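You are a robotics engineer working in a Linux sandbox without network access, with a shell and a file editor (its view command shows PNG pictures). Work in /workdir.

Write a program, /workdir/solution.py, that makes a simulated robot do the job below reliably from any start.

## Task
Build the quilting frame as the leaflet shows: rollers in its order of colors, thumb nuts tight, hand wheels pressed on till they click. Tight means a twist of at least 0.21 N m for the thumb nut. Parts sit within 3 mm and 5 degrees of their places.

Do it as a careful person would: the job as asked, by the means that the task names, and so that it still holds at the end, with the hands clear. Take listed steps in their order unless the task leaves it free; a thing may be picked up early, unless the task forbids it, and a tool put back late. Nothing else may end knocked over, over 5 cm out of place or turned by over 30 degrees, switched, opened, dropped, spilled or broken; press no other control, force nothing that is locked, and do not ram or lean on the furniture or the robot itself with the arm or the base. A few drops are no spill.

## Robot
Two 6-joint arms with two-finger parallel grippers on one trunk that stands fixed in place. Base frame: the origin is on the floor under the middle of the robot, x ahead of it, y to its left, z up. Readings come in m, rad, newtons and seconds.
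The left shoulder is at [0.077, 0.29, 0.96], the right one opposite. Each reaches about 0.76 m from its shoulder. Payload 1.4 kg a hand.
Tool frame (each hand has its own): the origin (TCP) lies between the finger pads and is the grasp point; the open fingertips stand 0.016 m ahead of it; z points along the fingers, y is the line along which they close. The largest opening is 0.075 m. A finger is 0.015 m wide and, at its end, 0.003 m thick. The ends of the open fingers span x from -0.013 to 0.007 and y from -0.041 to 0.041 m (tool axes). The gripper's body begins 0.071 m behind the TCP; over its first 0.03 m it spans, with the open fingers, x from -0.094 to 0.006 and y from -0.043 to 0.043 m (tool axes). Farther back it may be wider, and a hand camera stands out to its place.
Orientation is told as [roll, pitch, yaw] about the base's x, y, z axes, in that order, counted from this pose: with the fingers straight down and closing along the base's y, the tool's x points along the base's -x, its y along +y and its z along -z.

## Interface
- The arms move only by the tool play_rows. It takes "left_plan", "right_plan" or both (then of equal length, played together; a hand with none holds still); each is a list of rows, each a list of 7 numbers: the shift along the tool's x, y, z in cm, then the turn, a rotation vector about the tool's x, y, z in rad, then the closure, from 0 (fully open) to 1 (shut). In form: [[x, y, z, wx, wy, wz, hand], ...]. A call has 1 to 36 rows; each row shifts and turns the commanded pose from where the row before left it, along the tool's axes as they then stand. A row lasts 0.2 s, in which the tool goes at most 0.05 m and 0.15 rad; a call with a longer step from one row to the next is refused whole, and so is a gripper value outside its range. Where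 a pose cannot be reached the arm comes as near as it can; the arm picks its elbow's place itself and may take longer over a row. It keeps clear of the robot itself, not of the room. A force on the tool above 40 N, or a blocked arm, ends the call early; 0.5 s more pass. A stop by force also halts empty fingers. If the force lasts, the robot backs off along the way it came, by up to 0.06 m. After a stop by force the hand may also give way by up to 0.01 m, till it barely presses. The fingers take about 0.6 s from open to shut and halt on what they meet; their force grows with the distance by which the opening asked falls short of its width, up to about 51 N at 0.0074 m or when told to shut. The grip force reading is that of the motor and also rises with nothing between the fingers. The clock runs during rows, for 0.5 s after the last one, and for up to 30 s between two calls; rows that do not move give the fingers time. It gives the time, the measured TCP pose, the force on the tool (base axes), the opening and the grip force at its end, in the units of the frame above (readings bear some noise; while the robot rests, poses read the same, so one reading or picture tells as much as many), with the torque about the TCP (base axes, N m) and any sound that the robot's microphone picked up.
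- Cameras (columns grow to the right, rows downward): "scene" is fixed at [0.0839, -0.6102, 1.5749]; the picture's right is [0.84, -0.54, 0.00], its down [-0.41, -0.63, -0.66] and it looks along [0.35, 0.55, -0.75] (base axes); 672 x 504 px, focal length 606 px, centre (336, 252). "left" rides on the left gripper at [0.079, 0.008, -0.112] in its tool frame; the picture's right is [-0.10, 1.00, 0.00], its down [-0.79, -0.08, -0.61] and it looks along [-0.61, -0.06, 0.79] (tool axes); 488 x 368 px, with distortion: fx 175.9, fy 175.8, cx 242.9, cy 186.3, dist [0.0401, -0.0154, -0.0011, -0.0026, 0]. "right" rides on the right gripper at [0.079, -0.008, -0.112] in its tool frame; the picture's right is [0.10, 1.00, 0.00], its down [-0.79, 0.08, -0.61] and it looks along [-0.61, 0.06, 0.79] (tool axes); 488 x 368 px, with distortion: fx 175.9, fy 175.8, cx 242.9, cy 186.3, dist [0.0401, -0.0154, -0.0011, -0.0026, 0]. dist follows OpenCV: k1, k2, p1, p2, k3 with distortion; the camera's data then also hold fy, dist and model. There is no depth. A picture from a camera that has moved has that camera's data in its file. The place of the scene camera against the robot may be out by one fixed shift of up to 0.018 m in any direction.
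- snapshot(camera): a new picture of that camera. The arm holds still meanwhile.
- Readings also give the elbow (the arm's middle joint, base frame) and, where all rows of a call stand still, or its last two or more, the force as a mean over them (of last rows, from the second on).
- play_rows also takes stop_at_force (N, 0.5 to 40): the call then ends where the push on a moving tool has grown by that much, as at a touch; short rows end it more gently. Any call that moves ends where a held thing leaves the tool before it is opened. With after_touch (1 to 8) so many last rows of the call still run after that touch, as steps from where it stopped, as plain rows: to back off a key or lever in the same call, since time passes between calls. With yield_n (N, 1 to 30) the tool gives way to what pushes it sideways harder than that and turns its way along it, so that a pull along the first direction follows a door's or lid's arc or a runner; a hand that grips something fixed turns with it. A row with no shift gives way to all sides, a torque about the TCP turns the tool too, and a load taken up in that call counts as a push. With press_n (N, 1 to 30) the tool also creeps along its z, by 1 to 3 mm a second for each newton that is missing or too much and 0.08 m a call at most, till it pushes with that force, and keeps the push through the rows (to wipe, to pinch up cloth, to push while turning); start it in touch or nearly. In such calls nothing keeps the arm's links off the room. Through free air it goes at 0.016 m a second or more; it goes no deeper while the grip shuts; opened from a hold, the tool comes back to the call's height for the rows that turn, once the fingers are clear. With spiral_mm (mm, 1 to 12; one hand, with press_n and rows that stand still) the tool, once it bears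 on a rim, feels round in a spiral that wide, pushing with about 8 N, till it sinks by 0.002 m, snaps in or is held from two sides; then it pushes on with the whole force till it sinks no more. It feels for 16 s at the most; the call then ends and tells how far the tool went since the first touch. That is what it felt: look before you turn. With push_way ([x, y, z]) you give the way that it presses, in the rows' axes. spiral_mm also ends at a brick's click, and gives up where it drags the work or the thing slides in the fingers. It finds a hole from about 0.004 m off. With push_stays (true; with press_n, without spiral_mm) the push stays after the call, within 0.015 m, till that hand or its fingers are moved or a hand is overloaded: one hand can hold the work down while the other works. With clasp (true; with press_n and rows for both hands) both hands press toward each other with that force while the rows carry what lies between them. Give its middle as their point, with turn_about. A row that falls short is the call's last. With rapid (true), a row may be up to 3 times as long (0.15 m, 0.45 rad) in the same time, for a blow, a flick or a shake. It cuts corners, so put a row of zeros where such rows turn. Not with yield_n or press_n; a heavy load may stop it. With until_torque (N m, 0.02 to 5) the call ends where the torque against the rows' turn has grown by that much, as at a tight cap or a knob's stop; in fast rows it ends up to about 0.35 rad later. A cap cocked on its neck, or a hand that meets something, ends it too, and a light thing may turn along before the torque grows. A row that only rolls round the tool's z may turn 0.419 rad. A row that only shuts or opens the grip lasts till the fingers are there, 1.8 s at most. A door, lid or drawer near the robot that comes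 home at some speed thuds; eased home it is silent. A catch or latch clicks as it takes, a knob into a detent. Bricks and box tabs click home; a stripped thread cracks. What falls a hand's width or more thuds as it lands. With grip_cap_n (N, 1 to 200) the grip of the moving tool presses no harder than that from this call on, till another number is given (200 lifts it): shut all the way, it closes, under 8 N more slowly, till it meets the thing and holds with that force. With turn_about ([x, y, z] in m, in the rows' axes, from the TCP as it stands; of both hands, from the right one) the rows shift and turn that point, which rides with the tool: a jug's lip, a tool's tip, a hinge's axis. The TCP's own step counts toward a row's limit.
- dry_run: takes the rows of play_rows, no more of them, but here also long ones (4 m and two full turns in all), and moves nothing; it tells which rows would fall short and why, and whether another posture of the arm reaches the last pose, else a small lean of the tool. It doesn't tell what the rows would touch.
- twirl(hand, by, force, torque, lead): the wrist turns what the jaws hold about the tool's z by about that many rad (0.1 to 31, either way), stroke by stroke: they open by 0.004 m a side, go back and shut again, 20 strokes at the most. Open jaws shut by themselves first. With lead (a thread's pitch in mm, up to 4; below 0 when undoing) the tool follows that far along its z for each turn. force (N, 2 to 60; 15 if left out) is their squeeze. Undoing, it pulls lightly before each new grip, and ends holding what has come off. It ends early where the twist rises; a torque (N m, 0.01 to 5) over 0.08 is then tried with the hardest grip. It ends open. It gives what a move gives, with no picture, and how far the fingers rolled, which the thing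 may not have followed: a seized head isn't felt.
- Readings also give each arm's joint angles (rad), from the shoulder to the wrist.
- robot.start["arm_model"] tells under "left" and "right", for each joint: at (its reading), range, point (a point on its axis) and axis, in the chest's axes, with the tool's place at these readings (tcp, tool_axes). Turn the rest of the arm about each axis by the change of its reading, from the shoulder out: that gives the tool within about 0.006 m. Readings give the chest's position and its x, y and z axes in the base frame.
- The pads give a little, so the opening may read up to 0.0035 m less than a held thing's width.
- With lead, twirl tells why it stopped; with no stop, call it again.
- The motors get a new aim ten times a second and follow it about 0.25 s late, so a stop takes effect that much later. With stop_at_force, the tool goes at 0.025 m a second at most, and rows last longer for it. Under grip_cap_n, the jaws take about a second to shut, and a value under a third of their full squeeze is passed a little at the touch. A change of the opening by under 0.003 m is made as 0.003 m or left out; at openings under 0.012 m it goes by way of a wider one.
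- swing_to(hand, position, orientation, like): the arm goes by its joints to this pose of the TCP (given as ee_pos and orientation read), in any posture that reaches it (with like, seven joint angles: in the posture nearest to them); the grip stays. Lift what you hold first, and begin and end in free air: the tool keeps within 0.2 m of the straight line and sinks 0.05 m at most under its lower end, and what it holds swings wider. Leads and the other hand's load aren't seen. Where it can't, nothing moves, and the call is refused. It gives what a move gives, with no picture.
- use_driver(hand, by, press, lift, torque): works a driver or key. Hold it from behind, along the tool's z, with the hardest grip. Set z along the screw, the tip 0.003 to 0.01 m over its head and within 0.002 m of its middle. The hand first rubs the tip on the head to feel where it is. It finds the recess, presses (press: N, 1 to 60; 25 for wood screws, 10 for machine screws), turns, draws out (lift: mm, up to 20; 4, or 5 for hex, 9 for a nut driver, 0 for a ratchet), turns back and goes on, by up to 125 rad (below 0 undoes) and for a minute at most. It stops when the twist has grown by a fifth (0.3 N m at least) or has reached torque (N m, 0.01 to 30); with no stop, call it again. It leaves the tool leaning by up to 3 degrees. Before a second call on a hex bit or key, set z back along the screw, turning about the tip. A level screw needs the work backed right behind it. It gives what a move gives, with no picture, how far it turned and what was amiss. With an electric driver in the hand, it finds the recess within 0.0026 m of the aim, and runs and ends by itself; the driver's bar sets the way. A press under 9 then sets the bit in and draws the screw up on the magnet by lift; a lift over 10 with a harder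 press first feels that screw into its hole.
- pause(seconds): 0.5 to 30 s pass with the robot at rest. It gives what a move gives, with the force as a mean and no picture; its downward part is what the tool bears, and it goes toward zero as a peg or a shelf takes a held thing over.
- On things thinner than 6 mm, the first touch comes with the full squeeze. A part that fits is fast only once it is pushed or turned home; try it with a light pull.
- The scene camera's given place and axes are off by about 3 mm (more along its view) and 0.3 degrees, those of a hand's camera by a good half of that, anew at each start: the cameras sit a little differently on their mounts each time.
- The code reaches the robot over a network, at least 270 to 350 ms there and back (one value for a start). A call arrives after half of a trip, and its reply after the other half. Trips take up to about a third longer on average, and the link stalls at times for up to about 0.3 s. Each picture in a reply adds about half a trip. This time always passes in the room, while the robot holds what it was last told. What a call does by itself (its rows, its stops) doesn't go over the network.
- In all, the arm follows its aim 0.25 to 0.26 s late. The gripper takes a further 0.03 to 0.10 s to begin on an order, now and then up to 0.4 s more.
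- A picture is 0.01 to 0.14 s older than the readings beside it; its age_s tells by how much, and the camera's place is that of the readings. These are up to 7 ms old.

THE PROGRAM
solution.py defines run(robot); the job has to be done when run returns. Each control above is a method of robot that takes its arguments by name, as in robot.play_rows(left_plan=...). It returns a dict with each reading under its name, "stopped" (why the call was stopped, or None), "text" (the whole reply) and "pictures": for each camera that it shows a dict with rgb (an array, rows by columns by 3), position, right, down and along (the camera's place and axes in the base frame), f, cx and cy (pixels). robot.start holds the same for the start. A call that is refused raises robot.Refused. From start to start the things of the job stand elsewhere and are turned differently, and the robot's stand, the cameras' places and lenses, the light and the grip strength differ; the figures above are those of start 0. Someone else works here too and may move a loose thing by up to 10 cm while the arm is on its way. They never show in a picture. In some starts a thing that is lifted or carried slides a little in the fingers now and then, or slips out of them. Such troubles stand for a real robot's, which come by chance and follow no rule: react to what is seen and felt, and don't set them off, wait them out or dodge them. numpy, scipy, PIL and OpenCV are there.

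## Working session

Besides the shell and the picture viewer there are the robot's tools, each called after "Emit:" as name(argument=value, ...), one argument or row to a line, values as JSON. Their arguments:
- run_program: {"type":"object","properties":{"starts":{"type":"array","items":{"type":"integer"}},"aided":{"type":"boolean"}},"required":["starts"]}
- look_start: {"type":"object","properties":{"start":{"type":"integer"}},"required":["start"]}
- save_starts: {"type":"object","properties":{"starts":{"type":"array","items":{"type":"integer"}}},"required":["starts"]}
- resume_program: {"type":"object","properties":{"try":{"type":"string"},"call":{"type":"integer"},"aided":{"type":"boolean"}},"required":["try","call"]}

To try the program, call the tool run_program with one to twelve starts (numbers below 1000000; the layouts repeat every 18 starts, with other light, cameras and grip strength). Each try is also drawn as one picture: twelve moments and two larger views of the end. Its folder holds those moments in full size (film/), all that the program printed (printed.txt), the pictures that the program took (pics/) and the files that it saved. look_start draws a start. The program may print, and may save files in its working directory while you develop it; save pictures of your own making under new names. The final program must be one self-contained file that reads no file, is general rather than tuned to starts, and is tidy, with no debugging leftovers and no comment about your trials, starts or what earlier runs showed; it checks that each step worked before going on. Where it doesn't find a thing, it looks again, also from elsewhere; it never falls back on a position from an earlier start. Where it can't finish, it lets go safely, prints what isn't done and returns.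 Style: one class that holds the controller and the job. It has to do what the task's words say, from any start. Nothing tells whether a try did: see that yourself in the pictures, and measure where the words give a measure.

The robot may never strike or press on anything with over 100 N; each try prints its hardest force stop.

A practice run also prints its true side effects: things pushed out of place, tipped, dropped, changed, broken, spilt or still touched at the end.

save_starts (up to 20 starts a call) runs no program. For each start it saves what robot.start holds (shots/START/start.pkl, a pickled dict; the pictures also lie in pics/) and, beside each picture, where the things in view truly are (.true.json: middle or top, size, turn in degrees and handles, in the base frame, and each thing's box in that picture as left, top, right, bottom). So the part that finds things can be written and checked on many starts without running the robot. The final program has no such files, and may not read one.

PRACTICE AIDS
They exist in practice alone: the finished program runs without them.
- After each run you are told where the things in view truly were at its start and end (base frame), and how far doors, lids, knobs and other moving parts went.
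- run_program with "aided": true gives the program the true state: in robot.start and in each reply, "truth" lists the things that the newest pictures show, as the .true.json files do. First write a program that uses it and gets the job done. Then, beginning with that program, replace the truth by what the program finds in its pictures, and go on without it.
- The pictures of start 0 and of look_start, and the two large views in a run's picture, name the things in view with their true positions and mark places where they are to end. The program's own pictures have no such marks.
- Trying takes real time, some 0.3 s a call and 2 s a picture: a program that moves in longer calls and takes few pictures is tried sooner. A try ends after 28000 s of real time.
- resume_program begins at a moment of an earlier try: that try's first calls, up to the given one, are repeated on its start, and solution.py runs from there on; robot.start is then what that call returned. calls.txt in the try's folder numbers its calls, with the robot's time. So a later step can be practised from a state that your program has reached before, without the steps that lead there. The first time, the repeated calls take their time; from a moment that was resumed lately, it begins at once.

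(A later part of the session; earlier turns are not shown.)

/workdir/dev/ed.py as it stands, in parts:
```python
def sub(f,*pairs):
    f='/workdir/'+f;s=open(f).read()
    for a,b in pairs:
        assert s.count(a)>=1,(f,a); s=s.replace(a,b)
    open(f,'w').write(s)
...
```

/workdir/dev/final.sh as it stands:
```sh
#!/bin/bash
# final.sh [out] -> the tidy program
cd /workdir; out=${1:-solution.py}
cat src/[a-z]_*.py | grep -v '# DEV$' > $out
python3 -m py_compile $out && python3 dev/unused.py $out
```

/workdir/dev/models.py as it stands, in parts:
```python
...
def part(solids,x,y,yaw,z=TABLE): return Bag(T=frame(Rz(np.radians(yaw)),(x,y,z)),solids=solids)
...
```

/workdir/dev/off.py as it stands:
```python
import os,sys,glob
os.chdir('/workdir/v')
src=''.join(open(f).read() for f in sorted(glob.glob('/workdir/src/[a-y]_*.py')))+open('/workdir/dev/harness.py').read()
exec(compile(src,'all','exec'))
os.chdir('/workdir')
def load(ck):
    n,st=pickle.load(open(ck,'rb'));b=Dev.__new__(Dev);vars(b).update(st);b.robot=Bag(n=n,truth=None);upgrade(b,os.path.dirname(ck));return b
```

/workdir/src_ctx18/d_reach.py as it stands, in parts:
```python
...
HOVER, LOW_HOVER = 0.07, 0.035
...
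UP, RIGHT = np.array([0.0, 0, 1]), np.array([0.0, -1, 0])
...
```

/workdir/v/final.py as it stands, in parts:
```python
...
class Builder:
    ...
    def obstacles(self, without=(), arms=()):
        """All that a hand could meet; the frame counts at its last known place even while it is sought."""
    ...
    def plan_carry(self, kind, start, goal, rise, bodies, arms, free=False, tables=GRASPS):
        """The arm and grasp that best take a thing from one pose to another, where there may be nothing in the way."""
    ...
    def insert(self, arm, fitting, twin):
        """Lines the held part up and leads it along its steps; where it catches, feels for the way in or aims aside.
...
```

```bash
cd /workdir && sed -n 260,490p src/j_fit.py; cat src/z_run.py
```

```text
    def press_wheel(self, arm, fitting, twin):
        """Presses the held wheel on, harder and harder, while the other hand pushes back as hard.

        The arms give way, so about two thirds of the force asked arrives. The two last pushes are brisk, since the
        robot would end a slow one at 40 N.
        """
        helper, wheel = self.other(arm), arm.held
        self.travel(arm, self.tool_for(arm, self.pose(self.base) @ fitting.approach[0] @ twin))
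        backing = self.back_roller(helper, fitting)
        self.insert(arm, fitting, twin)
        self.heard = ""
        for force in (8, 15, 21, 27, 32, 36, 40, 44, 48, 52, 68, 84):
            base = self.pose(self.base)
            push = -force * base[:3, :3] @ fitting.way
            goal = self.tool_for(arm, base @ fitting.seat @ twin)
            courses = [(arm, [self.angles_for(arm, goal) + self.strain(arm, self.pose(wheel)[:3, 3], push)])]
            if backing is not None:
                tip = apply(base, (fitting.seat[0, 3], SHORT_END, AXLE_HEIGHT))
                courses.append((helper, [self.angles_for(helper, base @ backing) + self.strain(helper, tip, -push)]))
            self.play(courses, pace=0.003 if force < 60 else 0.045, still=2)
            self.say("press", force, "out %.1f" % (1e3 * self.out_of_seat(wheel, fitting, fitting.seat @ twin)), self.reply["right_ft_force"], self.reply["left_ft_force"], (gap(self.pose(arm.tool), goal) * U).round(1), backing is not None and (gap(self.pose(helper.tool), base @ backing) * U).round(1))  # DEV
            clicked = "snap" in self.heard or "click" in self.heard
            if clicked or norm(gap(self.pose(arm.tool), goal)[:3]) > 0.012 + 0.0002 * force:
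                break
        self.relax([arm, helper])
        self.loosen(self.base, spread(2, 0.7) * RESTING)
        self.withdraw([helper])
        self.look_at_held(arm)
        if not clicked:
            raise Trouble("the wheel does not click")

    # ------------------------------------------------------------ the whole job

    def lose(self, arm):
        """Takes note that what the hand held has fallen."""
        self.attach(arm.held, None, SLACK)
        arm.held.lost, arm.held = True, None

    def free_hands(self):
        """Gets both hands out of the work; an empty one that is caught will next go back along its fingers."""
        for arm in self.arms.values():
            if arm.held and not self.grips(arm):
                self.lose(arm)
            if not arm.held and arm.closure == 1:
                self.relax([arm])
                self.set_jaws([(arm, arm.opening + 2 * RELEASE_GAP)])
            try:
                self.withdraw([arm])
            except Trouble:
                arm.way_out = arm.way_out if arm.held else -0.04 * self.pose(arm.tool)[:3, Z]
                raise

    def empty_hands(self):
        for arm in self.arms.values():
            if arm.held:
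                self.park(self.other(arm))
                self.put_aside(arm)

    def put_aside(self, arm):
        """Lays what the hand holds on the table nearby, upright if the grasp allows."""
        thing = arm.held
        drops, rests, tolls = self.free_places(thing, DROPS.get(thing.kind, []))
        away, beside = (norm((rests - self.pose(t))[:, :3, 3]) for t in (thing, self.base))
        tolls = tolls + 0.3 * away + 0.4 * (rests[:, 2, 2] < 0.9) + 0.5 * (beside < 0.22)
        drops, rests = ((poses[:, None] @ TWINS[thing.kind]).reshape(-1, 4, 4) for poses in (drops, rests))
        tools, tolls = self.tool_for(arm, drops), np.repeat(tolls, len(TWINS[thing.kind]))
        likely = np.argsort(tolls - self.judge(arm, tools, HOVER * UP))[:600]
        merit = np.min([self.judge(arm, tools[likely], HOVER * UP, jaws_for(arm.grasp, spare), self.obstacles())
                        for spare in (0, RELEASE_GAP)], 0)
        best = likely[np.argmax(merit - tolls[likely] - (merit < 0.15))]
        if merit.max() < 0.1 or tolls[best] > 5:
            raise Trouble(f"there is no place to put the {thing.kind} down")
        with self.trying(arm, tools[best]):
            self.set_down(arm, drops[best], rests[best])
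        self.look_closely(thing)

    def find_fallen(self, thing, views, area):
        """Looks for a part in any way that it may lie on the table or the frame, or on its way into a seat."""
        kind, base = thing.kind, self.pose(self.base)
        rests = [(rest, area) for rest in RESTS[kind]]
        hints = [base @ pose for fitting in itertools.chain(*self.stages) if fitting.kind == kind and not fitting.thing
                 for pose in (fitting.rest, *fitting.steps[4::2])]
        if kind != "base" and not self.base.lost:
            rests += [(shift(0, 0, height) @ rest, (base, (0.125, 0.135))) for height in FLOORS[1:] for rest in LIES[kind]]
        self.find([thing], views, rests, hints, RESTING if kind == "base" else 1, spare=2)

    def find_holders(self, views):
        """Fits the strip and the cradle afresh, and looks for them if the pictures do not show them near their places."""
        for holder in self.all_of("strip", "cradle"):
            trial = self.try_place(holder, holder.T, views)
            if holder.lost or trial.shown > 60 and trial.match < 0.25:
                holder.lost = True
                self.find([holder], views, [(RESTS[holder.kind][0], None)])
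            elif trial.match > 0.45:
                self.attach(holder, None, spread(1.5, 0.7) * RESTING, trial.T)

    def look_closely(self, thing):
        """Checks a part from two sides and close by; only so does a nut or a wheel show which way up it lies."""
        kind, found = thing.kind, self.pose(thing)
        points = apply(found, SKINS[kind])
        views = [self.view_of(points.mean(0), yaw, 0.22) for yaw in (-0.7, 0.7)]
        thing.lost = True
        views = [self.study(view) for view in views + [self.snap()]]
        trials = [self.try_place(thing, found, views, RESTING if kind == "base" else 1)]
        sunk = max(TABLE - apply(trials[0].T, SKINS[kind])[:, 2].min(), 0) * (kind != "base")
        trials[0].T = shift(0, 0, sunk) @ trials[0].T
        if kind in ROUND:
            trials[0].match -= 0.1 + 60 * sunk
            floors = {min(FLOORS, key=lambda height: abs(TABLE + height - points[:, 2].min()))}
            if kind == "washer" and max(floors) < CHEEK_TOP:
                floors |= {0, PLATE_TOP, RIB_TOP}
            for floor, rest in itertools.product(floors, LIES[kind]):
                for T in turn(Z, np.arange(0, 360, 30 if abs(rest[2, 2]) < 0.9 else 360) * DEG) @ rest:
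                    middle = np.mean(points - apply(T, SKINS[kind]), 0)
                    trials.append(self.try_place(thing, shift(*middle[:2], TABLE + floor) @ T, views))
                    trials[-1].match -= 0.2 * (clearance(apply(trials[-1].T, SKINS[kind]), self.obstacles()).min() > 0.003)
        best = max(trials, key=lambda trial: trial.match)
        self.say("CLOSELY", kind, best.T[:3, 3], best.T[2, :3], "%.2f first %.2f shown %.0f" % (best.match, trials[0].match, best.shown))  # DEV
        if best.match > 0.35:
            self.attach(thing, None, 0.3 * ROUGH[kind] * RESTING, best.T)
            thing.lost = False
        return views

    def find_again(self, thing):
        """Looks for a lost thing, first round the place where it was last and then all over the table."""
        views, last = [], self.pose(thing)[:3, 3]
        for depth in (None, 0.19, 0.12) if last[2] > TABLE - 0.01 else (0.19, 0.12, 0.26):
            area = None if depth else (shift(*last), 0.16 + SIZES[thing.kind])
            if area:
                fresh = [self.view_of(np.r_[last[:2], TABLE], yaw) for yaw in (-0.5, 0.5)]
                for arm in self.arms.values():
                    self.park(arm)
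                fresh.append(self.snap())
            else:
                fresh = self.sweep(depth, self.rng.uniform(-30, 30, 6))
            views += [self.study(view) for view in fresh]
            self.find_holders(views)
            for attempt in range(3):
                if attempt < 2:
                    self.find_fallen(thing, views, area)
                else:
                    self.search_for(thing.kind, views)
                if not thing.lost:
                    views += self.look_closely(thing)
                    if not thing.lost:
                        return

    def take_stock(self, thing):
        """Notes if a part that was found again lies on the frame, or has even dropped into its seat."""
        local = inv(self.pose(self.base)) @ self.pose(thing)
        if np.abs(local[:2, 3]).max() < 0.14 and local[2, 3] > BOARD_TOP / 2:
            self.attach(thing, self.base, spread(1, 1))
        seat = self.seat_near(thing, 0.003)
        if seat and thing.kind != "wheel":
            self.confirm(None, thing, *seat)

    def recover(self):
        self.free_hands()
        if self.base.lost:
            self.find_again(self.base)
        if self.base.lost:
            raise Trouble("the frame is not to be found")
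        self.empty_hands()
        wanted = next(fitting.kind for fitting in itertools.chain(*self.stages) if not fitting.done)
        for thing in self.all_of(*PARTS):
            if thing.lost and (thing.kind == wanted or not thing.sought):
                self.find_again(thing)
                thing.sought = thing.lost
                if not thing.lost:
                    self.take_stock(thing)

    def persist(self, action, *arguments, tries=7):
        """Does a step; after a mishap it puts things in order and tries again."""
        for attempt in range(tries):
            try:
                if attempt:
                    self.recover()
                return action(*arguments)
            except Trouble as trouble:
                print(f"Mishap: {trouble}.")
                if attempt == tries - 1:
                    raise

    def arrange(self, stage):
        """Slides the frame to where the stage is easy; the last stage is done at its first place if may be."""
        for thing in self.loose(stage[-1].kind):
            if self.handiness(thing, self.pose(thing)) < 0.3:
                self.drag(thing)
        self.slide_frame(self.best_stand(stage, self.home if stage is self.stages[-1] else self.pose(self.base)))

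    def install(self, fitting):
        if fitting.thing is None:
            self.put(fitting)
        if fitting.kind == "nut":
            self.tighten(fitting.thing)
        fitting.done = True

    def clear_hands(self):
        self.free_hands()
        self.empty_hands()
        for arm in self.arms.values():
            self.park(arm)

    def assemble(self):
        if not self.stages:
            self.survey()
        for stage in self.stages:
            if stage is not self.stages[0] and not any(fitting.done for fitting in stage):
                self.persist(self.arrange, stage)
            for fitting in stage:
                if not fitting.done:
                    self.persist(self.install, fitting)

    def build(self):
        """Does the job, leaves the hands clear whatever comes of it, and tells what is not done."""
        for part in (self.assemble, self.clear_hands):
            try:
                if part == self.assemble or self.table:
                    part()
            except (Trouble, self.robot.Refused) as trouble:
                print(f"Giving up: {trouble}.")
        missing = [fitting.kind for stage in self.stages for fitting in stage if not fitting.done]
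        if self.stages and not missing:
            print("The quilting frame is built.")
        else:
            print(f"Not done: {', '.join(missing) or 'all of the frame'}.")


def run(robot):
    Builder(robot).build()
```

```bash
cd /workdir && cat dev/dall.sh; cat dev/dry.py | head -120; cat dev/harness.py | head -150
```

```text
#!/bin/bash
# dall.sh ck... : dry runs on two cores
export OMP_NUM_THREADS=1 OPENBLAS_NUM_THREADS=1; cd /workdir
printf '%s\n' "$@" | xargs -P2 -I{} sh -c 'python3 dev/dry.py runs/{}/ck_survey.pkl > v/dry_{}.txt 2>&1'
for r in "$@"; do cut -c1-420 v/dry_$r.txt; done
exec(open('/workdir/dev/off.py').read())
# the whole job on an ideal robot without pictures: checks the planning only
class Ideal:
    Refused=RuntimeError
    def __init__(s,b): s.b=b; s.n=0; s.rec=[]; s.truth=None; s.t=0; s.cmd={n:a.command.copy() for n,a in b.arms.items()}; s.open={n:a.opening for n,a in b.arms.items()}; s.worst=[]
    def play_rows(s,**kw):
        b=s.b; s.n+=1; r={'stopped':None}; rows=0
        for n,a in b.arms.items():
            for i,row in enumerate(kw.get(n+'_plan',[])):
                rows=max(rows,i+1)
                T=s.cmd[n]@frame(Rotation.from_rotvec(row[3:6]).as_matrix(),np.array(row[:3])/100); q=posture(a.foot,T)
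                if (q>JOINT_HIGH+.02).any() or (q<JOINT_LOW-.02).any(): r[n+' hand out of reach']='x'; b.out.append('OOR%s'%q.round(2)); break
                s.cmd[n]=T; w=STROKE*(1-row[6])
                s.open[n]=w if row[6]<1 or not (a.way_out is not None and b.gripping(a) or a.held) else a.grasp.width-.001
            T=s.cmd[n]@inv(DOWN); r[n+'_ee_pos']=T[:3,3]; r[n+'_orientation']=Rotation.from_matrix(T[:3,:3]).as_euler('xyz'); r[n+'_opening']=s.open[n]
            r[n+'_ft_force']=r[n+'_wrist_torque']=np.zeros(3); r[n+'_gripper_force']=0
        s.t+=.2*rows+.9; r['t']=s.t
        if b.pressing: r['heard']='snap'
        return r
class Dry(Dev):
    pressing=False; backing=None
    def gripping(s,a): return a is not s.backing
    def say(s,*a): pass
    def checkpoint(s,n): pass
    def compare(s,t): pass
    def snap(s,arm=None): s.robot.t+=.6; return Bag(arm=arm)
    def study(s,view,least=0):
        for t in s.things: t.match,t.shown=1,50
        return view
    def look_at_held(s,arm,slide=1,far=False): return s.study(s.snap(arm))
    def back_roller(s,arm,x):
        s.backing=arm; p=super().back_roller(arm,x); s.out.append('back-' if p is None else 'back+'); return p
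    def press_wheel(s,*a):
        s.pressing=True
        try: super().press_wheel(*a)
        finally: s.pressing=False; s.backing=None
    def painted(s,*a): return 1
    def look_closely(s,t): return []
    def strain(s,*a): return np.zeros(6)
    def stroke(s,nut,plan,drag):
        s.swing(nut,plan,plan.begin,plan.end); s.k=getattr(s,'k',0)+1; nut.left=0
        if s.k%2==0: s.out.append('%s%.0f/%.0f'%(plan.arm.name[0],(plan.begin-plan.end)/DEG,np.arccos(-plan.grasp.pose[2,2])/DEG))
        s.swing(nut,plan,plan.end,plan.begin); return 0,True
    def take(s,thing,plan):
        s.out.append('%s:%s%.2f/%.0f%s'%(thing.kind[:2],plan.arm.name[0],plan.merit,np.arccos(-(s.pose(thing)@plan.start@plan.grasp.pose)[2,2])/DEG,'' if plan.grasp.width<.032 else 'w%.0f'%(plan.grasp.width*1e3))); Builder.take(s,thing,plan)
    def drag(s,t): return Builder.drag(s,t)
    def pull(s,t,p): s.out.append('P%s%.0f/%.0f'%(p.arm.name[0],p.stroke*1e3,np.arccos(-p.tool[2,2])/DEG)); s.backing=p.arm; Builder.pull(s,t,p); s.backing=None
    def set_down(s,arm,T,R): s.out.append('S(%.2f,%.2f)'%tuple(T[:2,3])); Builder.set_down(s,arm,T,R)
    def slide_frame(s,T):
        Builder.slide_frame(s,T); P=inv(s.table.T)@s.pose(s.base); s.out.append('\n   SL(%.2f,%.2f,%.0f m%.2f)%s'%(*P[:2,3],heading(P)/DEG,s.options[0][0],'' if norm(gap(T,s.pose(s.base))[:3])<.016 else 'NOT'))
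def print(*a,**k):
    if 'file' not in k: B.out.append('['+' '.join(map(str,a))+']')
    if sum('Mishap' in o for o in B.out)>2 and 'Mishap' in a[0]: raise RuntimeError('enough')
def dry(ck):
    global B
    B=b=load(ck); b.__class__=Dry; b.out=[]; b.halt=''; b.robot=Ideal(b)
    for n,a in b.arms.items(): a.command=b.robot.cmd[n]=links(a.foot,a.angles)[-1]
    return b
if __name__=='__main__':
    for ck in sys.argv[1:]:
        t0=time.time(); b=dry(ck); b.build(); _print(ck,'calls',b.robot.n,'t %.0f cpu %.0f\n  '%(b.robot.t,time.time()-t0),*b.out,flush=True)

# ================= dev harness
import pickle, time, json, os, sys
np.set_printoptions(precision=3, suppress=True, linewidth=200, legacy="1.25")
U = np.array([1e3]*3+[180/np.pi]*3)
LOG = open('log.txt', 'w')
def log(*a): print(*a, file=LOG, flush=True)
KIND = {'frame base':'base','side cheek':'cheek','cap rail':'rail','washer':'washer','hand wheel':'wheel','thumb nut':'nut'}
def true_pose(t):
    k = KIND.get(t['name'], t['name'].split()[0]); c = t['centre']
    T = shift(c[0], c[1], t['foot_top_z'][0]) @ turn(Z, (t['yaw']+90)*DEG)
    if k in COLORS: T = shift(*c) @ turn(Z, (t['yaw']+90)*DEG) @ shift(.0065, 0, 0)
    return k, T
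class Proxy:
    def __init__(s, r, n=0): s.r = r; s.n = n; s.start = r.start; s.Refused = r.Refused; s.truth = r.start.get('truth'); s.rec = []
    def __getattr__(s, name):
        f = getattr(s.r, name)
        def call(**kw):
            s.n += 1; r = f(**kw)
            if r.get('truth'): s.truth = r['truth']
            s.rec.append((s.n, name, kw, {k: v for k, v in r.items() if k != 'pictures'}))
            extra = {k: v for k, v in r.items() if 'sound' in k or 'heard' in k}
            if r.get('stopped') or extra: log('   !!', s.n, name, r.get('stopped'), extra)
            return r
        return call
class Dev(Builder):
    save_views = True
    def __getstate__(s): return {k: v for k, v in vars(s).items() if k not in ('robot', 'fetch', 'loose')}
    def say(s, *a): log(f'[{s.robot.n} t={s.reply.get("t",0):.0f} w={time.time()-T0:.0f}]', *a)
    def checkpoint(s, name):
        s.say('CHECKPOINT', name); st = s.__getstate__(); st.pop('views', 0); st['reply'] = {k: v for k, v in s.reply.items() if k != 'pictures'}
        pickle.dump((s.robot.n, st), open(f'ck_{name}.pkl', 'wb'))
    def note(s, r):
        super().note(r)
        if s.robot.rec: s.robot.rec[-1][3]['plant'] = {n: (posture(a.foot, a.command), a.angles, levers(a.foot, a.angles, s.reading(a)[:3,3], np.array(r[n+'_ft_force']), np.array(r[n+'_wrist_torque']))) for n, a in s.arms.items()}
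    def find_again(s, t):
        s.checkpoint('lost%d' % s.robot.n); super().find_again(t); s.say('FIND', t.kind, 'lost' if t.lost else (t.T[:3,3], t.T[2,:3]), ['%.2f/%.2f' % (o.match, o.merit) for o in s.offers[:4]]); s.compare(t)
    def close_up(s, f): s.say('CLOSEUP'); super().close_up(f); s.say('CLOSED'); s.compare(s.base)
    def slide_frame(s, T):
        s.say('SLIDE', (T[:2,3], round(heading(T)/DEG)), sorted([round(m, 2) for m, _ in getattr(s, 'options', [])])[-1:]); super().slide_frame(T); s.compare(s.base)
    def set_down(s, arm, T, R): s.say('SETDOWN', T[:3,3], T[2,:3], R[2,:3]); super().set_down(arm, T, R)
    def drag(s, t):
        s.say('DRAG', t.kind, s.pose(t)[:3,3]); s.checkpoint('drag%d' % s.robot.n); s.compare(t); r = super().drag(t); s.say('DRAGGED', r, s.pose(t)[:3,3]); s.compare(t); return r
    def pull(s, t, p):
        s.say('PULL', s.pose(t)[:3,3], p.arm.name, 'stroke', p.stroke, 'tilt %.0f' % (np.arccos(-p.tool[2,2])/DEG)); super().pull(t, p); s.say('PULLED', s.pose(t)[:3,3], '%.2f' % t.match)
    def plan_strokes(s, seat, bodies=None):
        p = super().plan_strokes(seat, bodies)
        if sys._getframe(1).f_code.co_name != 'run_down': return p
        s.say('STROKES', p.arm.name, 'span %.0f tilt %.0f' % ((p.begin-p.end)/DEG, np.arccos(-p.grasp.pose[2,2])/DEG)); return p
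    def stroke(s, nut, plan, drag):
        s.compare(s.base); return super().stroke(nut, plan, drag)
    def feel_in(s, arm, way):
        super().feel_in(arm, way); s.say('FEEL', (inv(s.pose(s.base)) @ s.pose(arm.held))[:3,3]*1e3, [v for k, v in s.reply.items() if 'first touch' in k])
    def install(s, f):
        super().install(f); s.checkpoint('k%d' % sum(g.done for st in s.stages for g in st))
    def survey(s):
        super().survey(); s.say('lost', [t.kind for t in s.things if t.lost]); s.checkpoint('survey')
    def put(s, f):
        s.say('PUT', f.kind, f.seat[:3,3]); super().put(f); s.say('SEATED', f.kind, 'out %.1f match %.2f shown %.0f paint %.2f' % (s.seated[0]*1e3, *s.seated[1:])); s.compare(f.thing)
    def snap(s, arm=None):
        v = super().snap(arm); v.n = s.robot.n; v.truth = s.robot.truth; return v
    def absorb(s, view, *a):
        A = s.pose(view.camera); held = [(a.held, a.held.T) for a in s.arms.values() if a.held]
        super().absorb(view, *a)
        s.say('look', view.n, view.arm.name if view.arm else 'scene', 'jump', gap(view.T, A)*U, ' '.join('%s%.0f/%.0f' % (t.kind[:2], t.match*10, t.shown) for t in s.things if not t.lost and t.shown > 3),
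              *['held moved %s' % (gap(t.T, T)*U) for t, T in held])
        if s.save_views:
            k = 2; im = cv2.resize(view.rgb[..., ::-1].astype(np.uint8), None, fx=k, fy=k, interpolation=cv2.INTER_CUBIC)
            for e, r in view.edges:
                for p, x in zip((e.pixels+.5)*k-.5, np.abs(r)):
                    if abs(p).max() < 5000: cv2.circle(im, tuple(np.rint(p*8).astype(int)), 6, (0,255,0) if x < .5 else (0,255,255) if x < 1 else (0,0,255), -1, cv2.LINE_AA, 3)
            cv2.imwrite(f'o{view.n:04d}.jpg', im[::-1, ::-1] if view.arm else im, [1, 88])
    def steer(s, arm, T, **o):
        r = super().steer(arm, T, **o)
        s.say('  steer', arm.name[0], 'err', (gap(s.pose(arm.tool), T)*U).round(1), 'F', s.reply[arm.name+'_ft_force'], 'z %.1f' % ((s.pose(arm.tool)[2,3]-TABLE)*1e3))
        return r
    def take(s, thing, plan):
        s.say('TAKE', thing.kind, s.pose(thing)[:3,3], plan.arm.name, 'merit %.2f' % plan.merit, plan.grasp.pose[:3,3]*1e3, 'w %.0f tilt %.0f' % (plan.grasp.width*1e3, np.arccos(-(s.pose(thing) @ plan.start @ plan.grasp.pose)[2,2])/DEG))
        super().take(thing, plan); s.compare(thing)
    def release(s, arm, *a):
        t = arm.held; s.compare(t); super().release(arm, *a)
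    def set_jaws(s, openings, **o):
        super().set_jaws(openings, **o)
        s.say('  jaws', [(a.name[0], round(w, 4), a.opening, s.reply[a.name+'_gripper_force']) for a, w in openings])
    def compare(s, thing):
        c = [true_pose(t) + (t,) for t in s.robot.truth or []]; c = [x for x in c if x[0] == thing.kind]
        if c:
            P = s.pose(thing); _, T, t = min(c, key=lambda x: norm(x[1][:3,3]-P[:3,3]))
            s.say('  truth', thing.kind, 'belief-true', ((P[:3,3]-T[:3,3])*1e3).round(1), 'yaw %.1f' % (heading(P)/DEG), *[v for k, v in t.items() if k not in ('box','size','name')])
T0 = time.time()
_print = print
def print(*a, **k):
    if 'file' in k: return _print(*a, **k)
    log('PRINT', *a); _print(*a)
def upgrade(b, run=None):
    for name, node in [('scene', b.scene)] + [(n, a.lens) for n, a in b.arms.items()]:
        if not hasattr(node, 'usual'): node.usual = usual_color({'rgb': cv2.imread(f'{run}/pics/000_{name}.png')[..., ::-1]}) if run and os.path.exists(f'{run}/pics/000_{name}.png') else np.float32([95, 86, 72])
    for t in b.things: vars(t).setdefault('haunts', [vars(t).get('origin', t.T)]); vars(t).setdefault('sought', False)
    if len(b.stages) != 6: b.stages = make_stages([f.kind for f in b.stages[1]])
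    for st, new in zip(b.stages, make_stages([f.kind for f in b.stages[1]])):
        for f, g in zip(st, new): vars(f).update({k: v for k, v in vars(g).items() if k not in ('thing', 'done')})
    for a in b.arms.values(): vars(a).setdefault('grasp', None); vars(a).setdefault('flops', [])
    for t in b.things: vars(t).setdefault('origin', t.T); vars(t).setdefault('hunch', None)
    vars(b).setdefault('halt', ''); b.table.fence[0].paint = PAINT['robot']
def begin(robot, ck=None):
    if ck:
        n, st = pickle.load(open(ck, 'rb')); b = Dev.__new__(Dev); vars(b).update(st); b.robot = Proxy(robot, n)
        for a in b.arms.values(): vars(a).setdefault('trips', 5); vars(a).setdefault('way_out', None); vars(b).setdefault('heard', '')
        vars(b.table).setdefault('backdrop', [box((b.table.near, b.table.near + 0.5), both(1), (-0.03, 0), 'table'), b.table.fence[-1]]); upgrade(b, os.path.dirname(ck))
        return b
    return Dev(Proxy(robot))
def run(robot):
    import traceback
    def miss(f):
        st = pickle.load(open(f, 'rb'))[1]; s = robot.start
        if 'left_ee_pos' in s: return sum(norm(np.subtract(s[n + '_ee_pos'], st['reply'][n + '_ee_pos'])) for n in ARMS)
        return min([norm((links(a.foot, a.angles)[-1] @ a.mount)[:3, 3] - s['pictures'][n]['position']) for n, a in st['arms'].items() if n in s['pictures']] + [0.002])
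    ck = min(CK, key=miss) if CK else None; log('CK', ck)
    b = begin(robot, ck)
    try: script(b)
    except Exception: log(traceback.format_exc()); print(traceback.format_exc()[-500:])
    finally: pickle.dump(b.robot.rec, open('rec.pkl', 'wb'))
```

```bash
cd /workdir && for i in $(seq 1 56); do [ -f v/sall2.txt ] && break; sleep 10; done; cut -c1-200 v/sall2.txt | grep -v hunches | head -60; cat dev/x0.py; cat dev/layouts.txt | tr '\n' ' '
```

```text
027_start51 layout 15 leaflet [688. -74.] 0.3 lost ['wheel'] wrong [('washer', array([0.563, 0.484]), 6), ('washer', array([0.521, 0.451]), 5), ('washer', array([0.606, 0.517]), 6)] 34s
028_start57 layout 3 leaflet [688. -75.] 0.1 lost ['wheel'] wrong [] 35s
028_start61 layout 7 leaflet [690. -75.] -0.1 lost [] wrong [] 105s
029_start75 layout 3 leaflet [690. -77.] -0.4 lost [] wrong [] 56s
029_start78 layout 6 leaflet [687. -74.] 0.3 lost ['nut'] wrong [] 26s
029_start82 layout 10 leaflet [689. -75.] 0.0 lost ['washer'] wrong [] 27s
030_start88 layout 16 leaflet [684. -76.] -0.1 lost ['wheel'] wrong [] 27s
030_start96 layout 6 leaflet [687. -75.] -0.1 lost [] wrong [] 58s
034_start112 layout 4 leaflet [686. -75.] 0.2 lost ['wheel'] wrong [] 25s
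034_start118 layout 10 leaflet [686. -76.] -0.4 lost ['wheel', 'washer'] wrong [] 26s
028_start54 layout 0 leaflet [693. -20.] 0.5 lost ['wheel'] wrong [] 38s
028_start59 layout 5 leaflet [692. -54.] 0.6 lost ['washer'] wrong [] 70s
028_start64 layout 10 leaflet [687. -76.] -0.3 lost ['wheel'] wrong [] 27s
029_start76 layout 4 leaflet [689. -75.] 0.0 lost [] wrong [] 57s
029_start79 layout 7 leaflet [690. -76.] -0.0 lost ['wheel'] wrong [] 26s
030_start86 layout 14 leaflet [687. -75.] 0.0 lost [] wrong [] 57s
030_start94 layout 4 leaflet [686. -76.] -0.1 lost [] wrong [] 63s
032_start97 layout 7 leaflet [690. -75.] 0.3 lost ['wheel'] wrong [] 26s
034_start115 layout 7 leaflet [690. -76.] -0.1 lost [] wrong [] 59s
034_start124 layout 16 leaflet [688. -75.] -0.2 lost [] wrong [] 25s
def script(b): b.build()
028_start54 028_start55 028_start56 028_start57 028_start58 028_start59 028_start60 027_start43 028_start62 027_start45 028_start64 x83 028_start66 024_start13 024_start14 027_start51 027_start52 027_start53 
```

```bash
cd /workdir && ls v/sall*; cut -c1-160 v/sall.txt 2>/dev/null | grep -v hunches | head -22; timeout 500 dev/dall.sh 028_start54 028_start57 | cut -c1-300; dev/final.sh /tmp/final.py; awk 'length>130{print FILENAME":"FNR": "length}' /tmp/final.py
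```

```text
v/sall2.txt
runs/028_start54/ck_survey.pkl calls 583 t 1678 cpu 66
   ch:r0.78/50 ch:r0.79/25 
   SL(0.52,-0.04,-18 m0.35) or:l0.53/18 wh:l0.69/15 bl:l0.66/22 
   SL(0.48,-0.05,0 m0.64) ra:r0.86/30 ra:r0.86/0 wa:l1.00/50 wa:l0.96/55 wa:l1.00/40 wa:l1.00/45 
   SL(0.48,-0.05,0 m1.10) nu:r1.00/45 l100/40 nu:r1.00/50 l230/0 
   SL(0.52,-0.12,-24 m1.37) nu:r1.00/20 r140/30 nu:r1.00/0 r230/0 
   SL(0.55,-0.02,5 m0.38) wh:l0.83/30 S(0.41,-0.18) wh:r0.80/25 back+ wh:l0.83/30 S(0.41,-0.18) wh:r0.81/25 back+ wh:l0.85/45 S(0.41,-0.18) wh:r0.80/25 back+ [The quilting frame is built.]
runs/028_start57/ck_survey.pkl calls 584 t 1696 cpu 49
   ch:r0.78/55 ch:r0.79/20 
   SL(0.53,-0.03,-24 m0.67) or:l0.92/20 wh:l0.90/20 bl:l0.88/20 
   SL(0.51,-0.03,-9 m0.65) ra:r0.86/35 ra:r0.85/5 wa:l1.00/35 wa:l1.00/55 wa:l1.00/20 wa:l1.00/45 
   SL(0.53,-0.01,26 m1.23) nu:r1.00/45 l130/30 nu:r1.00/5 l230/0 
   SL(0.53,-0.06,-24 m1.69) nu:r1.00/50 r160/10 nu:r1.00/45 r230/0 
   SL(0.56,0.01,1 m0.40) wh:r0.54/45 back+ wh:l0.85/35 S(0.45,-0.19) wh:r0.87/20 back+ wh:l0.93/20 S(0.42,0.17) wh:r0.76/30 back+ [The quilting frame is built.]
2372 lines; long: [762, 1849]
/tmp/final.py:762: 137
/tmp/final.py:1849: 132
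```

```bash
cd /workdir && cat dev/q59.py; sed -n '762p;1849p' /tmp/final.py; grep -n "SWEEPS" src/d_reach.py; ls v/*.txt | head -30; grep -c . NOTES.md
```

```text
exec(open('/workdir/dev/rp.py').read())
# q59.py RUN... : the first round of the survey again, from the recorded pictures
ROUNDS = 3
def resurvey(run):
    old = load(f'runs/{run}/ck_survey.pkl'); known = [(t.kind, t.T.copy()) for t in old.things if not t.lost]
    b = load(f'runs/{run}/ck_survey.pkl'); r = Replay(run, 0)
    scenes = [n for n in sorted(r.pics) if r.by[n][2]['camera'] == 'scene']
    b.restore(b.untaught[0], b.untaught[1].copy()); b.nodes = b.nodes[:len(b.untaught[0])]; b.things = []; b.table = b.base = None; b.stages = []
    for a in b.arms.values(): a.play = np.zeros(6)
    scenes = [n for n in scenes if n <= old.robot.n][:ROUNDS + 1]; views = views_of(b, run, 1, scenes[-1]); state = Bag(sweeps=0)
    def sweep(depth, yaws):
        state.sweeps += 1
        if state.sweeps > 1: _print('   hunches', [(t.kind, t.hunch.round(3)) for t in b.things if t.lost and t.hunch is not None])
        if state.sweeps >= len(scenes): raise Done()
        return [v for v in views if scenes[state.sweeps - 1] < v.n <= scenes[state.sweeps]]
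    def view_of(*a, **k): return views[0]
    b.snap, b.sweep, b.view_of, b.checkpoint = (lambda: views[0]), sweep, view_of, (lambda n: 0)
    t0 = time.time(); done = True
    try: b.survey()
    except Done: done = False
    lf = b.all_of('leaflet')[0]
    L = int(run.split('start')[1]) % 18
    truth = [t for f in glob.glob(f'shots/{L}/pics/*.true.json') for t in json.load(open(f))['things']] + [t for n in r.pics if n <= scenes[1] for t in r.by[n][3].get('truth') or []]
    known = [true_pose(t) for t in truth]
    def miss(t, g=0): return min([t.T[:3, 3] - g - T[:3, 3] for k, T in known if k == t.kind] + [np.ones(3)], key=norm)
    found = [t for t in b.things if not t.lost and t.kind in PARTS]
    g = np.median([miss(t) for t in found if t.kind not in COLORS], 0)
    wrong = [(t.kind, t.T[:2, 3].round(3), round(1e3 * norm(miss(t, g)))) for t in found if norm(miss(t, g)) > (.015 if t.kind in COLORS else .005) and not (t.kind == 'nut' and norm(miss(t, g)) > .04)]
    _print(run, 'layout', L, 'leaflet', ((lf.T[:2, 3] - g[:2]) * 1e3).round(), '%.1f' % (heading(lf.T) / DEG), 'lost', [t.kind for t in b.things if t.lost and not (done and t is lf)], 'wrong', wrong, '%.0fs' % (time.time() - t0), flush=True)
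    return b, views
if __name__ == '__main__':
    for run in sys.argv[1:]:
        try: resurvey(run)
        except Exception as e: _print(run, "layout 99 ERROR", repr(e)[:200], flush=True)
                       [(26, -3, -3), (22, -3, -3), (18, -3, -3), (14, -3, -3), (14, 3, -3), (10, 3, -2), (5, 0, -1), (1, -1), (-1, -1)])
            plans = [(part, self.plan_carry(part.kind, now @ part.T, goal @ part.T, HOVER * UP, self.obstacles([part]), arms, True))
157:SWEEPS = ((0.19, (-20, 15, -20, 20, -15, 10)), (0.12, (20, -20, 20, -15, 25, -20, 30)), (0.26, (0, -40, 40, -40, 0, 30)))
v/a0.txt
v/a1.txt
v/base.txt
v/d1.txt
v/d2.txt
v/dall.txt
v/dry_024_start13.txt
v/dry_024_start14.txt
v/dry_027_start37.txt
v/dry_027_start39.txt
v/dry_027_start42.txt
v/dry_027_start43.txt
v/dry_027_start45.txt
v/dry_027_start51.txt
v/dry_027_start52.txt
v/dry_027_start53.txt
v/dry_028_start54.txt
v/dry_028_start55.txt
v/dry_028_start56.txt
v/dry_028_start57.txt
v/dry_028_start58.txt
v/dry_028_start59.txt
v/dry_028_start60.txt
v/dry_028_start61.txt
v/dry_028_start62.txt
v/dry_028_start63.txt
v/dry_028_start64.txt
v/dry_028_start66.txt
v/dry_034_start114.txt
v/dry_034_start119.txt
57
```

```bash
cd /workdir && cat dev/off.py; grep -n "^\[.*lost" runs/034_start112/log.txt runs/034_start118/log.txt runs/030_start88/log.txt runs/035_start1*/log.txt | grep -v "FIND\|CHECK" | cut -c1-150; grep -A1 -B1 "start112\|start88 " v/sall2.txt | cut -c1-200
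```

```text
import os,sys,glob
os.chdir('/workdir/v')
src=''.join(open(f).read() for f in sorted(glob.glob('/workdir/src/[a-y]_*.py')))+open('/workdir/dev/harness.py').read()
exec(compile(src,'all','exec'))
os.chdir('/workdir')
def load(ck):
    n,st=pickle.load(open(ck,'rb'));b=Dev.__new__(Dev);vars(b).update(st);b.robot=Bag(n=n,truth=None);upgrade(b,os.path.dirname(ck));return b
runs/034_start112/log.txt:29:[16 t=38 w=161] lost ['leaflet']
runs/034_start118/log.txt:29:[16 t=36 w=156] lost ['leaflet']
runs/030_start88/log.txt:29:[16 t=37 w=157] lost ['leaflet']
runs/035_start126/log.txt:35:[16 t=36 w=269] lost ['leaflet']
runs/035_start127/log.txt:35:[16 t=37 w=267] lost ['leaflet']
runs/035_start128/log.txt:94:[33 t=110 w=427] lost ['leaflet']
runs/035_start129/log.txt:35:[16 t=39 w=268] lost ['leaflet']
runs/035_start130/log.txt:35:[16 t=38 w=248] lost ['leaflet']
runs/035_start131/log.txt:35:[16 t=36 w=261] lost ['leaflet']
runs/035_start132/log.txt:237:[74 t=254 w=606] lost ['leaflet', 'orange', 'cradle', 'white', 'wheel', 'wheel', 'washer', 'washer', 'washer', 'washer']
runs/035_start133/log.txt:35:[16 t=37 w=281] lost ['leaflet']
runs/035_start134/log.txt:35:[16 t=36 w=270] lost ['leaflet']
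runs/035_start135/log.txt:35:[16 t=37 w=234] lost ['leaflet']
runs/035_start136/log.txt:35:[16 t=37 w=257] lost ['leaflet']
runs/035_start137/log.txt:98:[34 t=103 w=406] lost ['leaflet']
   hunches [('wheel', array([0.411, 0.324, 0.74 ]))]
030_start88 layout 16 leaflet [684. -76.] -0.1 lost ['wheel'] wrong [] 27s
   hunches [('nut', array([0.851, 0.152, 0.74 ]))]
--
   hunches [('wheel', array([0.419, 0.357, 0.74 ]))]
034_start112 layout 4 leaflet [686. -75.] 0.2 lost ['wheel'] wrong [] 25s
   hunches [('wheel', array([0.434, 0.37 , 0.74 ])), ('washer', array([0.699, 0.409, 0.755]))]
```

```bash
cd /workdir && sed -i "s#glob.glob('/workdir/src/\[a-y\]_\*.py')#glob.glob(os.environ.get('SRC','/workdir/src')+'/[a-y]_*.py')#" dev/off.py && head -3 dev/off.py | tail -1 && cat dev/rp.py && diff src_ctx17/c_vision.py src/c_vision.py; diff src_ctx17/g_finding.py src/g_finding.py
```

```text
src=''.join(open(f).read() for f in sorted(glob.glob(os.environ.get('SRC','/workdir/src')+'/[a-y]_*.py')))+open('/workdir/dev/harness.py').read()
exec(open('/workdir/dev/off.py').read())
def pictures(run):
    rec=pickle.load(open(f'/workdir/runs/{run}/rec.pkl','rb'))
    files=[f for f in sorted(glob.glob(f'/workdir/runs/{run}/pics/*.png'),key=lambda f:int(os.path.basename(f).split('_')[0])) if not os.path.basename(f).startswith('000_')]
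    snaps=[r for r in rec if r[1]=='snapshot']; assert len(snaps)<=len(files),(len(snaps),len(files))
    files=files[len(files)-len(snaps):]
    return rec,{r[0]:f for r,f in zip(snaps,files)}
def picture(f):
    p=json.load(open(f[:-4]+'.json')); p['rgb']=cv2.imread(f)[...,::-1]; return p
class Done(Exception): pass
class Replay:
    """Gives the recorded replies; an extra snapshot that the record lacks raises Skip."""
    def __init__(s,run,n,last=10**9): s.all,s.pics=pictures(run); s.by={r[0]:r for r in s.all}; s.n=n; s.truth=None; s.rec=[]; s.last=last; s.Refused=Done
    def next(s,name):
        s.n+=1
        if s.n>s.last or s.n not in s.by: raise Done()
        n,nm,kw,r=s.by[s.n]; assert nm==name,(s.n,nm,name)
        if r.get('truth'): s.truth=r['truth']
        return kw,dict(r)
    def snapshot(s,camera):
        kw,r=s.next('snapshot'); assert kw['camera']==camera; r['pictures']={camera:picture(s.pics[s.n])}; return r
    def play_rows(s,**k): return s.next('play_rows')[1]
def views_of(b, run, first, last):
    """The recorded pictures between two calls, as views of the loaded builder."""
    b.robot = Replay(run, 0); b.save_views = False; views = []
    for n in sorted(b.robot.pics):
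        if first <= n <= last:
            b.robot.n = n - 1; cam = b.robot.by[n][2]['camera']
            k = max([m for m in b.robot.by if m < n and b.robot.by[m][1] == 'play_rows'], default=None)
            if k:
                lo = max([m for m in b.robot.pics if m < n], default=0)
                for m in range(lo + 1, n):
                    if b.robot.by[m][1] == 'play_rows': Builder.note(b, dict(b.robot.by[m][3]))
            views.append(b.snap(b.arms.get(cam)))
    return views
3,8c3,4
< def tone(rgb):
<     """Log brightness and two log color ratios; differences of it do not depend on exposure or cast."""
<     r, g, b = np.moveaxis(np.log(np.asarray(rgb, np.float32) + 6), -1, 0)
<     return np.stack([(r + g + b) * 0.133, (r - g) * 1.2, (r + g) / 2 - b], -1)
< 
< 
---
> # A tone is a log brightness and two log color ratios; differences of tones do not depend on exposure or cast.
> TONE_AXES = np.float32([(0.133, 1.2, 0.5), (0.133, -1.2, 0.5), (0.133, 0, -1)])
12c8
< def make_view(picture):
---
> def camera_pose(picture):
14,15c10,22
<     rgb = np.asarray(picture["rgb"], np.float32)
<     return Bag(T=frame(axes, picture["position"]), rgb=rgb, tone=tone(cv2.GaussianBlur(rgb, (0, 0), 0.7)),
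---
>     return frame(axes, picture["position"])
> 
> 
> def usual_color(picture):
>     return np.median(picture["rgb"], (0, 1)).astype(np.float32)
> 
> 
> def make_view(picture, usual):
>     """A picture in tones against its camera's usual color; a channel that the camera overloads is replaced by another."""
>     rgb, overloaded = np.asarray(picture["rgb"], np.float32), usual > 200
>     mix = np.eye(3, dtype=np.float32)[:, np.where(overloaded, np.argmax(usual * ~overloaded), range(3))]
>     tone = np.log((cv2.GaussianBlur(rgb, (0, 0), 0.7) + 6) / (usual + 6)) @ mix @ TONE_AXES
>     return Bag(T=camera_pose(picture), rgb=rgb @ mix, tone=tone, paints=TONES @ np.linalg.inv(TONE_AXES) @ mix @ TONE_AXES,
114c121
<     change = TONES[paint[2]] - TONES[paint[1]]
---
>     change = view.paints[paint[2]] - view.paints[paint[1]]
198c205
<     warmth, levels = tones[:, 1] + tones[:, 2], np.arange(-0.9, 0.7, 0.01)
---
>     warmth, levels = tones[:, 1] + tones[:, 2], np.arange(-1, 0.05, 0.01)
205c212
<                           for mean, sigma in zip(TONES, SCATTER)])
---
>                           for mean, sigma in zip(view.paints, SCATTER)])
160c160
<                     thing.lost, thing.origin, thing.hunch = False, offer.T, None
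---
>                     thing.lost, thing.hunch = False, None
```

```bash
cd /workdir && rm -rf /tmp/s17 && cp -r src_ctx17 /tmp/s17 && printf 'def usual_color(p): return 0\n' >> /tmp/s17/c_vision.py && export OMP_NUM_THREADS=1 OPENBLAS_NUM_THREADS=1 && (SRC=/tmp/s17 python3 dev/q59.py 034_start112 034_start118 030_start88 035_start126 035_start127 2>&1 | cut -c1-200 > v/s17.txt &) ; python3 dev/q59.py 035_start126 035_start127 035_start129 035_start131 035_start133 2>&1 | cut -c1-200; sleep 15; echo OLD; cat v/s17.txt
```

```text
   hunches [('wheel', array([0.418, 0.332, 0.74 ]))]
035_start126 layout 0 leaflet [692. -18.] 0.7 lost ['wheel'] wrong [] 25s
035_start127 layout 1 leaflet [687. -77.] -0.9 lost [] wrong [] 25s
   hunches [('nut', array([0.865, 0.142, 0.74 ]))]
035_start129 layout 3 leaflet [690. -76.] -0.3 lost ['nut'] wrong [] 24s
   hunches [('washer', array([0.682, 0.43 , 0.755]))]
035_start131 layout 5 leaflet [692. -54.] 0.3 lost ['washer'] wrong [] 25s
035_start133 layout 7 leaflet [685. -75.] -0.2 lost [] wrong [] 25s
OLD
   hunches [('wheel', array([0.419, 0.358, 0.74 ]))]
034_start112 layout 4 leaflet [686. -75.] 0.3 lost ['wheel'] wrong [] 25s
   hunches [('wheel', array([0.434, 0.37 , 0.74 ])), ('washer', array([0.7  , 0.409, 0.755]))]
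034_start118 layout 10 leaflet [686. -76.] -0.4 lost ['wheel', 'washer'] wrong [] 24s
   hunches [('wheel', array([0.411, 0.325, 0.74 ]))]
030_start88 layout 16 leaflet [685. -76.] -0.0 lost ['wheel'] wrong [] 24s
   hunches [('wheel', array([0.418, 0.332, 0.74 ]))]
035_start126 layout 0 leaflet [691. -18.] 0.7 lost ['wheel'] wrong [] 24s
035_start127 layout 1 leaflet [687. -77.] -0.9 lost [] wrong [] 25s
```

```bash
cd /workdir && grep -n -B3 -A3 "(26, -3, -3)" src/d_reach.py | cut -c1-170
```

```text
193-    cheeks = [fitting("cheek", shift(0, y, BOARD_TOP), 87, [92, 89, 86, 83, 79, 70, 50, 30, 12, 4, -1])
194-              for y in (STUD_Y, -STUD_Y)]
195-    rollers = [fitting(color, shift(x, 0, AXLE_HEIGHT) @ turn(Z, 90 * DEG), 18,
196:                       [(26, -3, -3), (22, -3, -3), (18, -3, -3), (14, -3, -3), (14, 3, -3), (10, 3, -2), (5, 0, -1), (1, -1), (-1, -1)])
197-               for color, x in zip(colors, NOTCHES)]
198-    rails = [fitting("rail", shift(0, side * STUD_Y, CHEEK_TOP), 32,
199-                     [37, 34, 31, 28, 24, *((out, 4.5 * side) for out in (14, 7, 2, -1.5)), -1.5]) for side in (1, -1)]
```

```bash
cd /workdir && python3 - <<'E'
import sys; sys.path.insert(0,'dev')
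from ed import *
sub('src/d_reach.py',('''(14, -3, -3), (14, 3, -3), (10, 3, -2), (5, 0, -1), (1, -1), (-1, -1)])''','''(14, -3, -3),
                        (14, 3, -3), (10, 3, -2), (5, 0, -1), (1, -1), (-1, -1)])'''))
sub('src/i_job.py',('''            plans = [(part, self.plan_carry(part.kind, now @ part.T, goal @ part.T, HOVER * UP, self.obstacles([part]), arms, True))
                     for part, *arms in holds]''','''            plans = [(part, self.plan_carry(part.kind, now @ part.T, goal @ part.T, HOVER * UP, self.obstacles([part]), arms,
                                            free=True)) for part, *arms in holds]'''))
E
dev/final.sh /tmp/final.py; awk '{l=length; if(l>120) c++} END{print c" lines over 120"}' /tmp/final.py; dev/mk.sh dev/x0.py; cp -r src src_ctx18b; python3 -c "import ast;ast.parse(open('solution.py').read())"
```

```text
2373 lines; long: []
44 lines over 120
```

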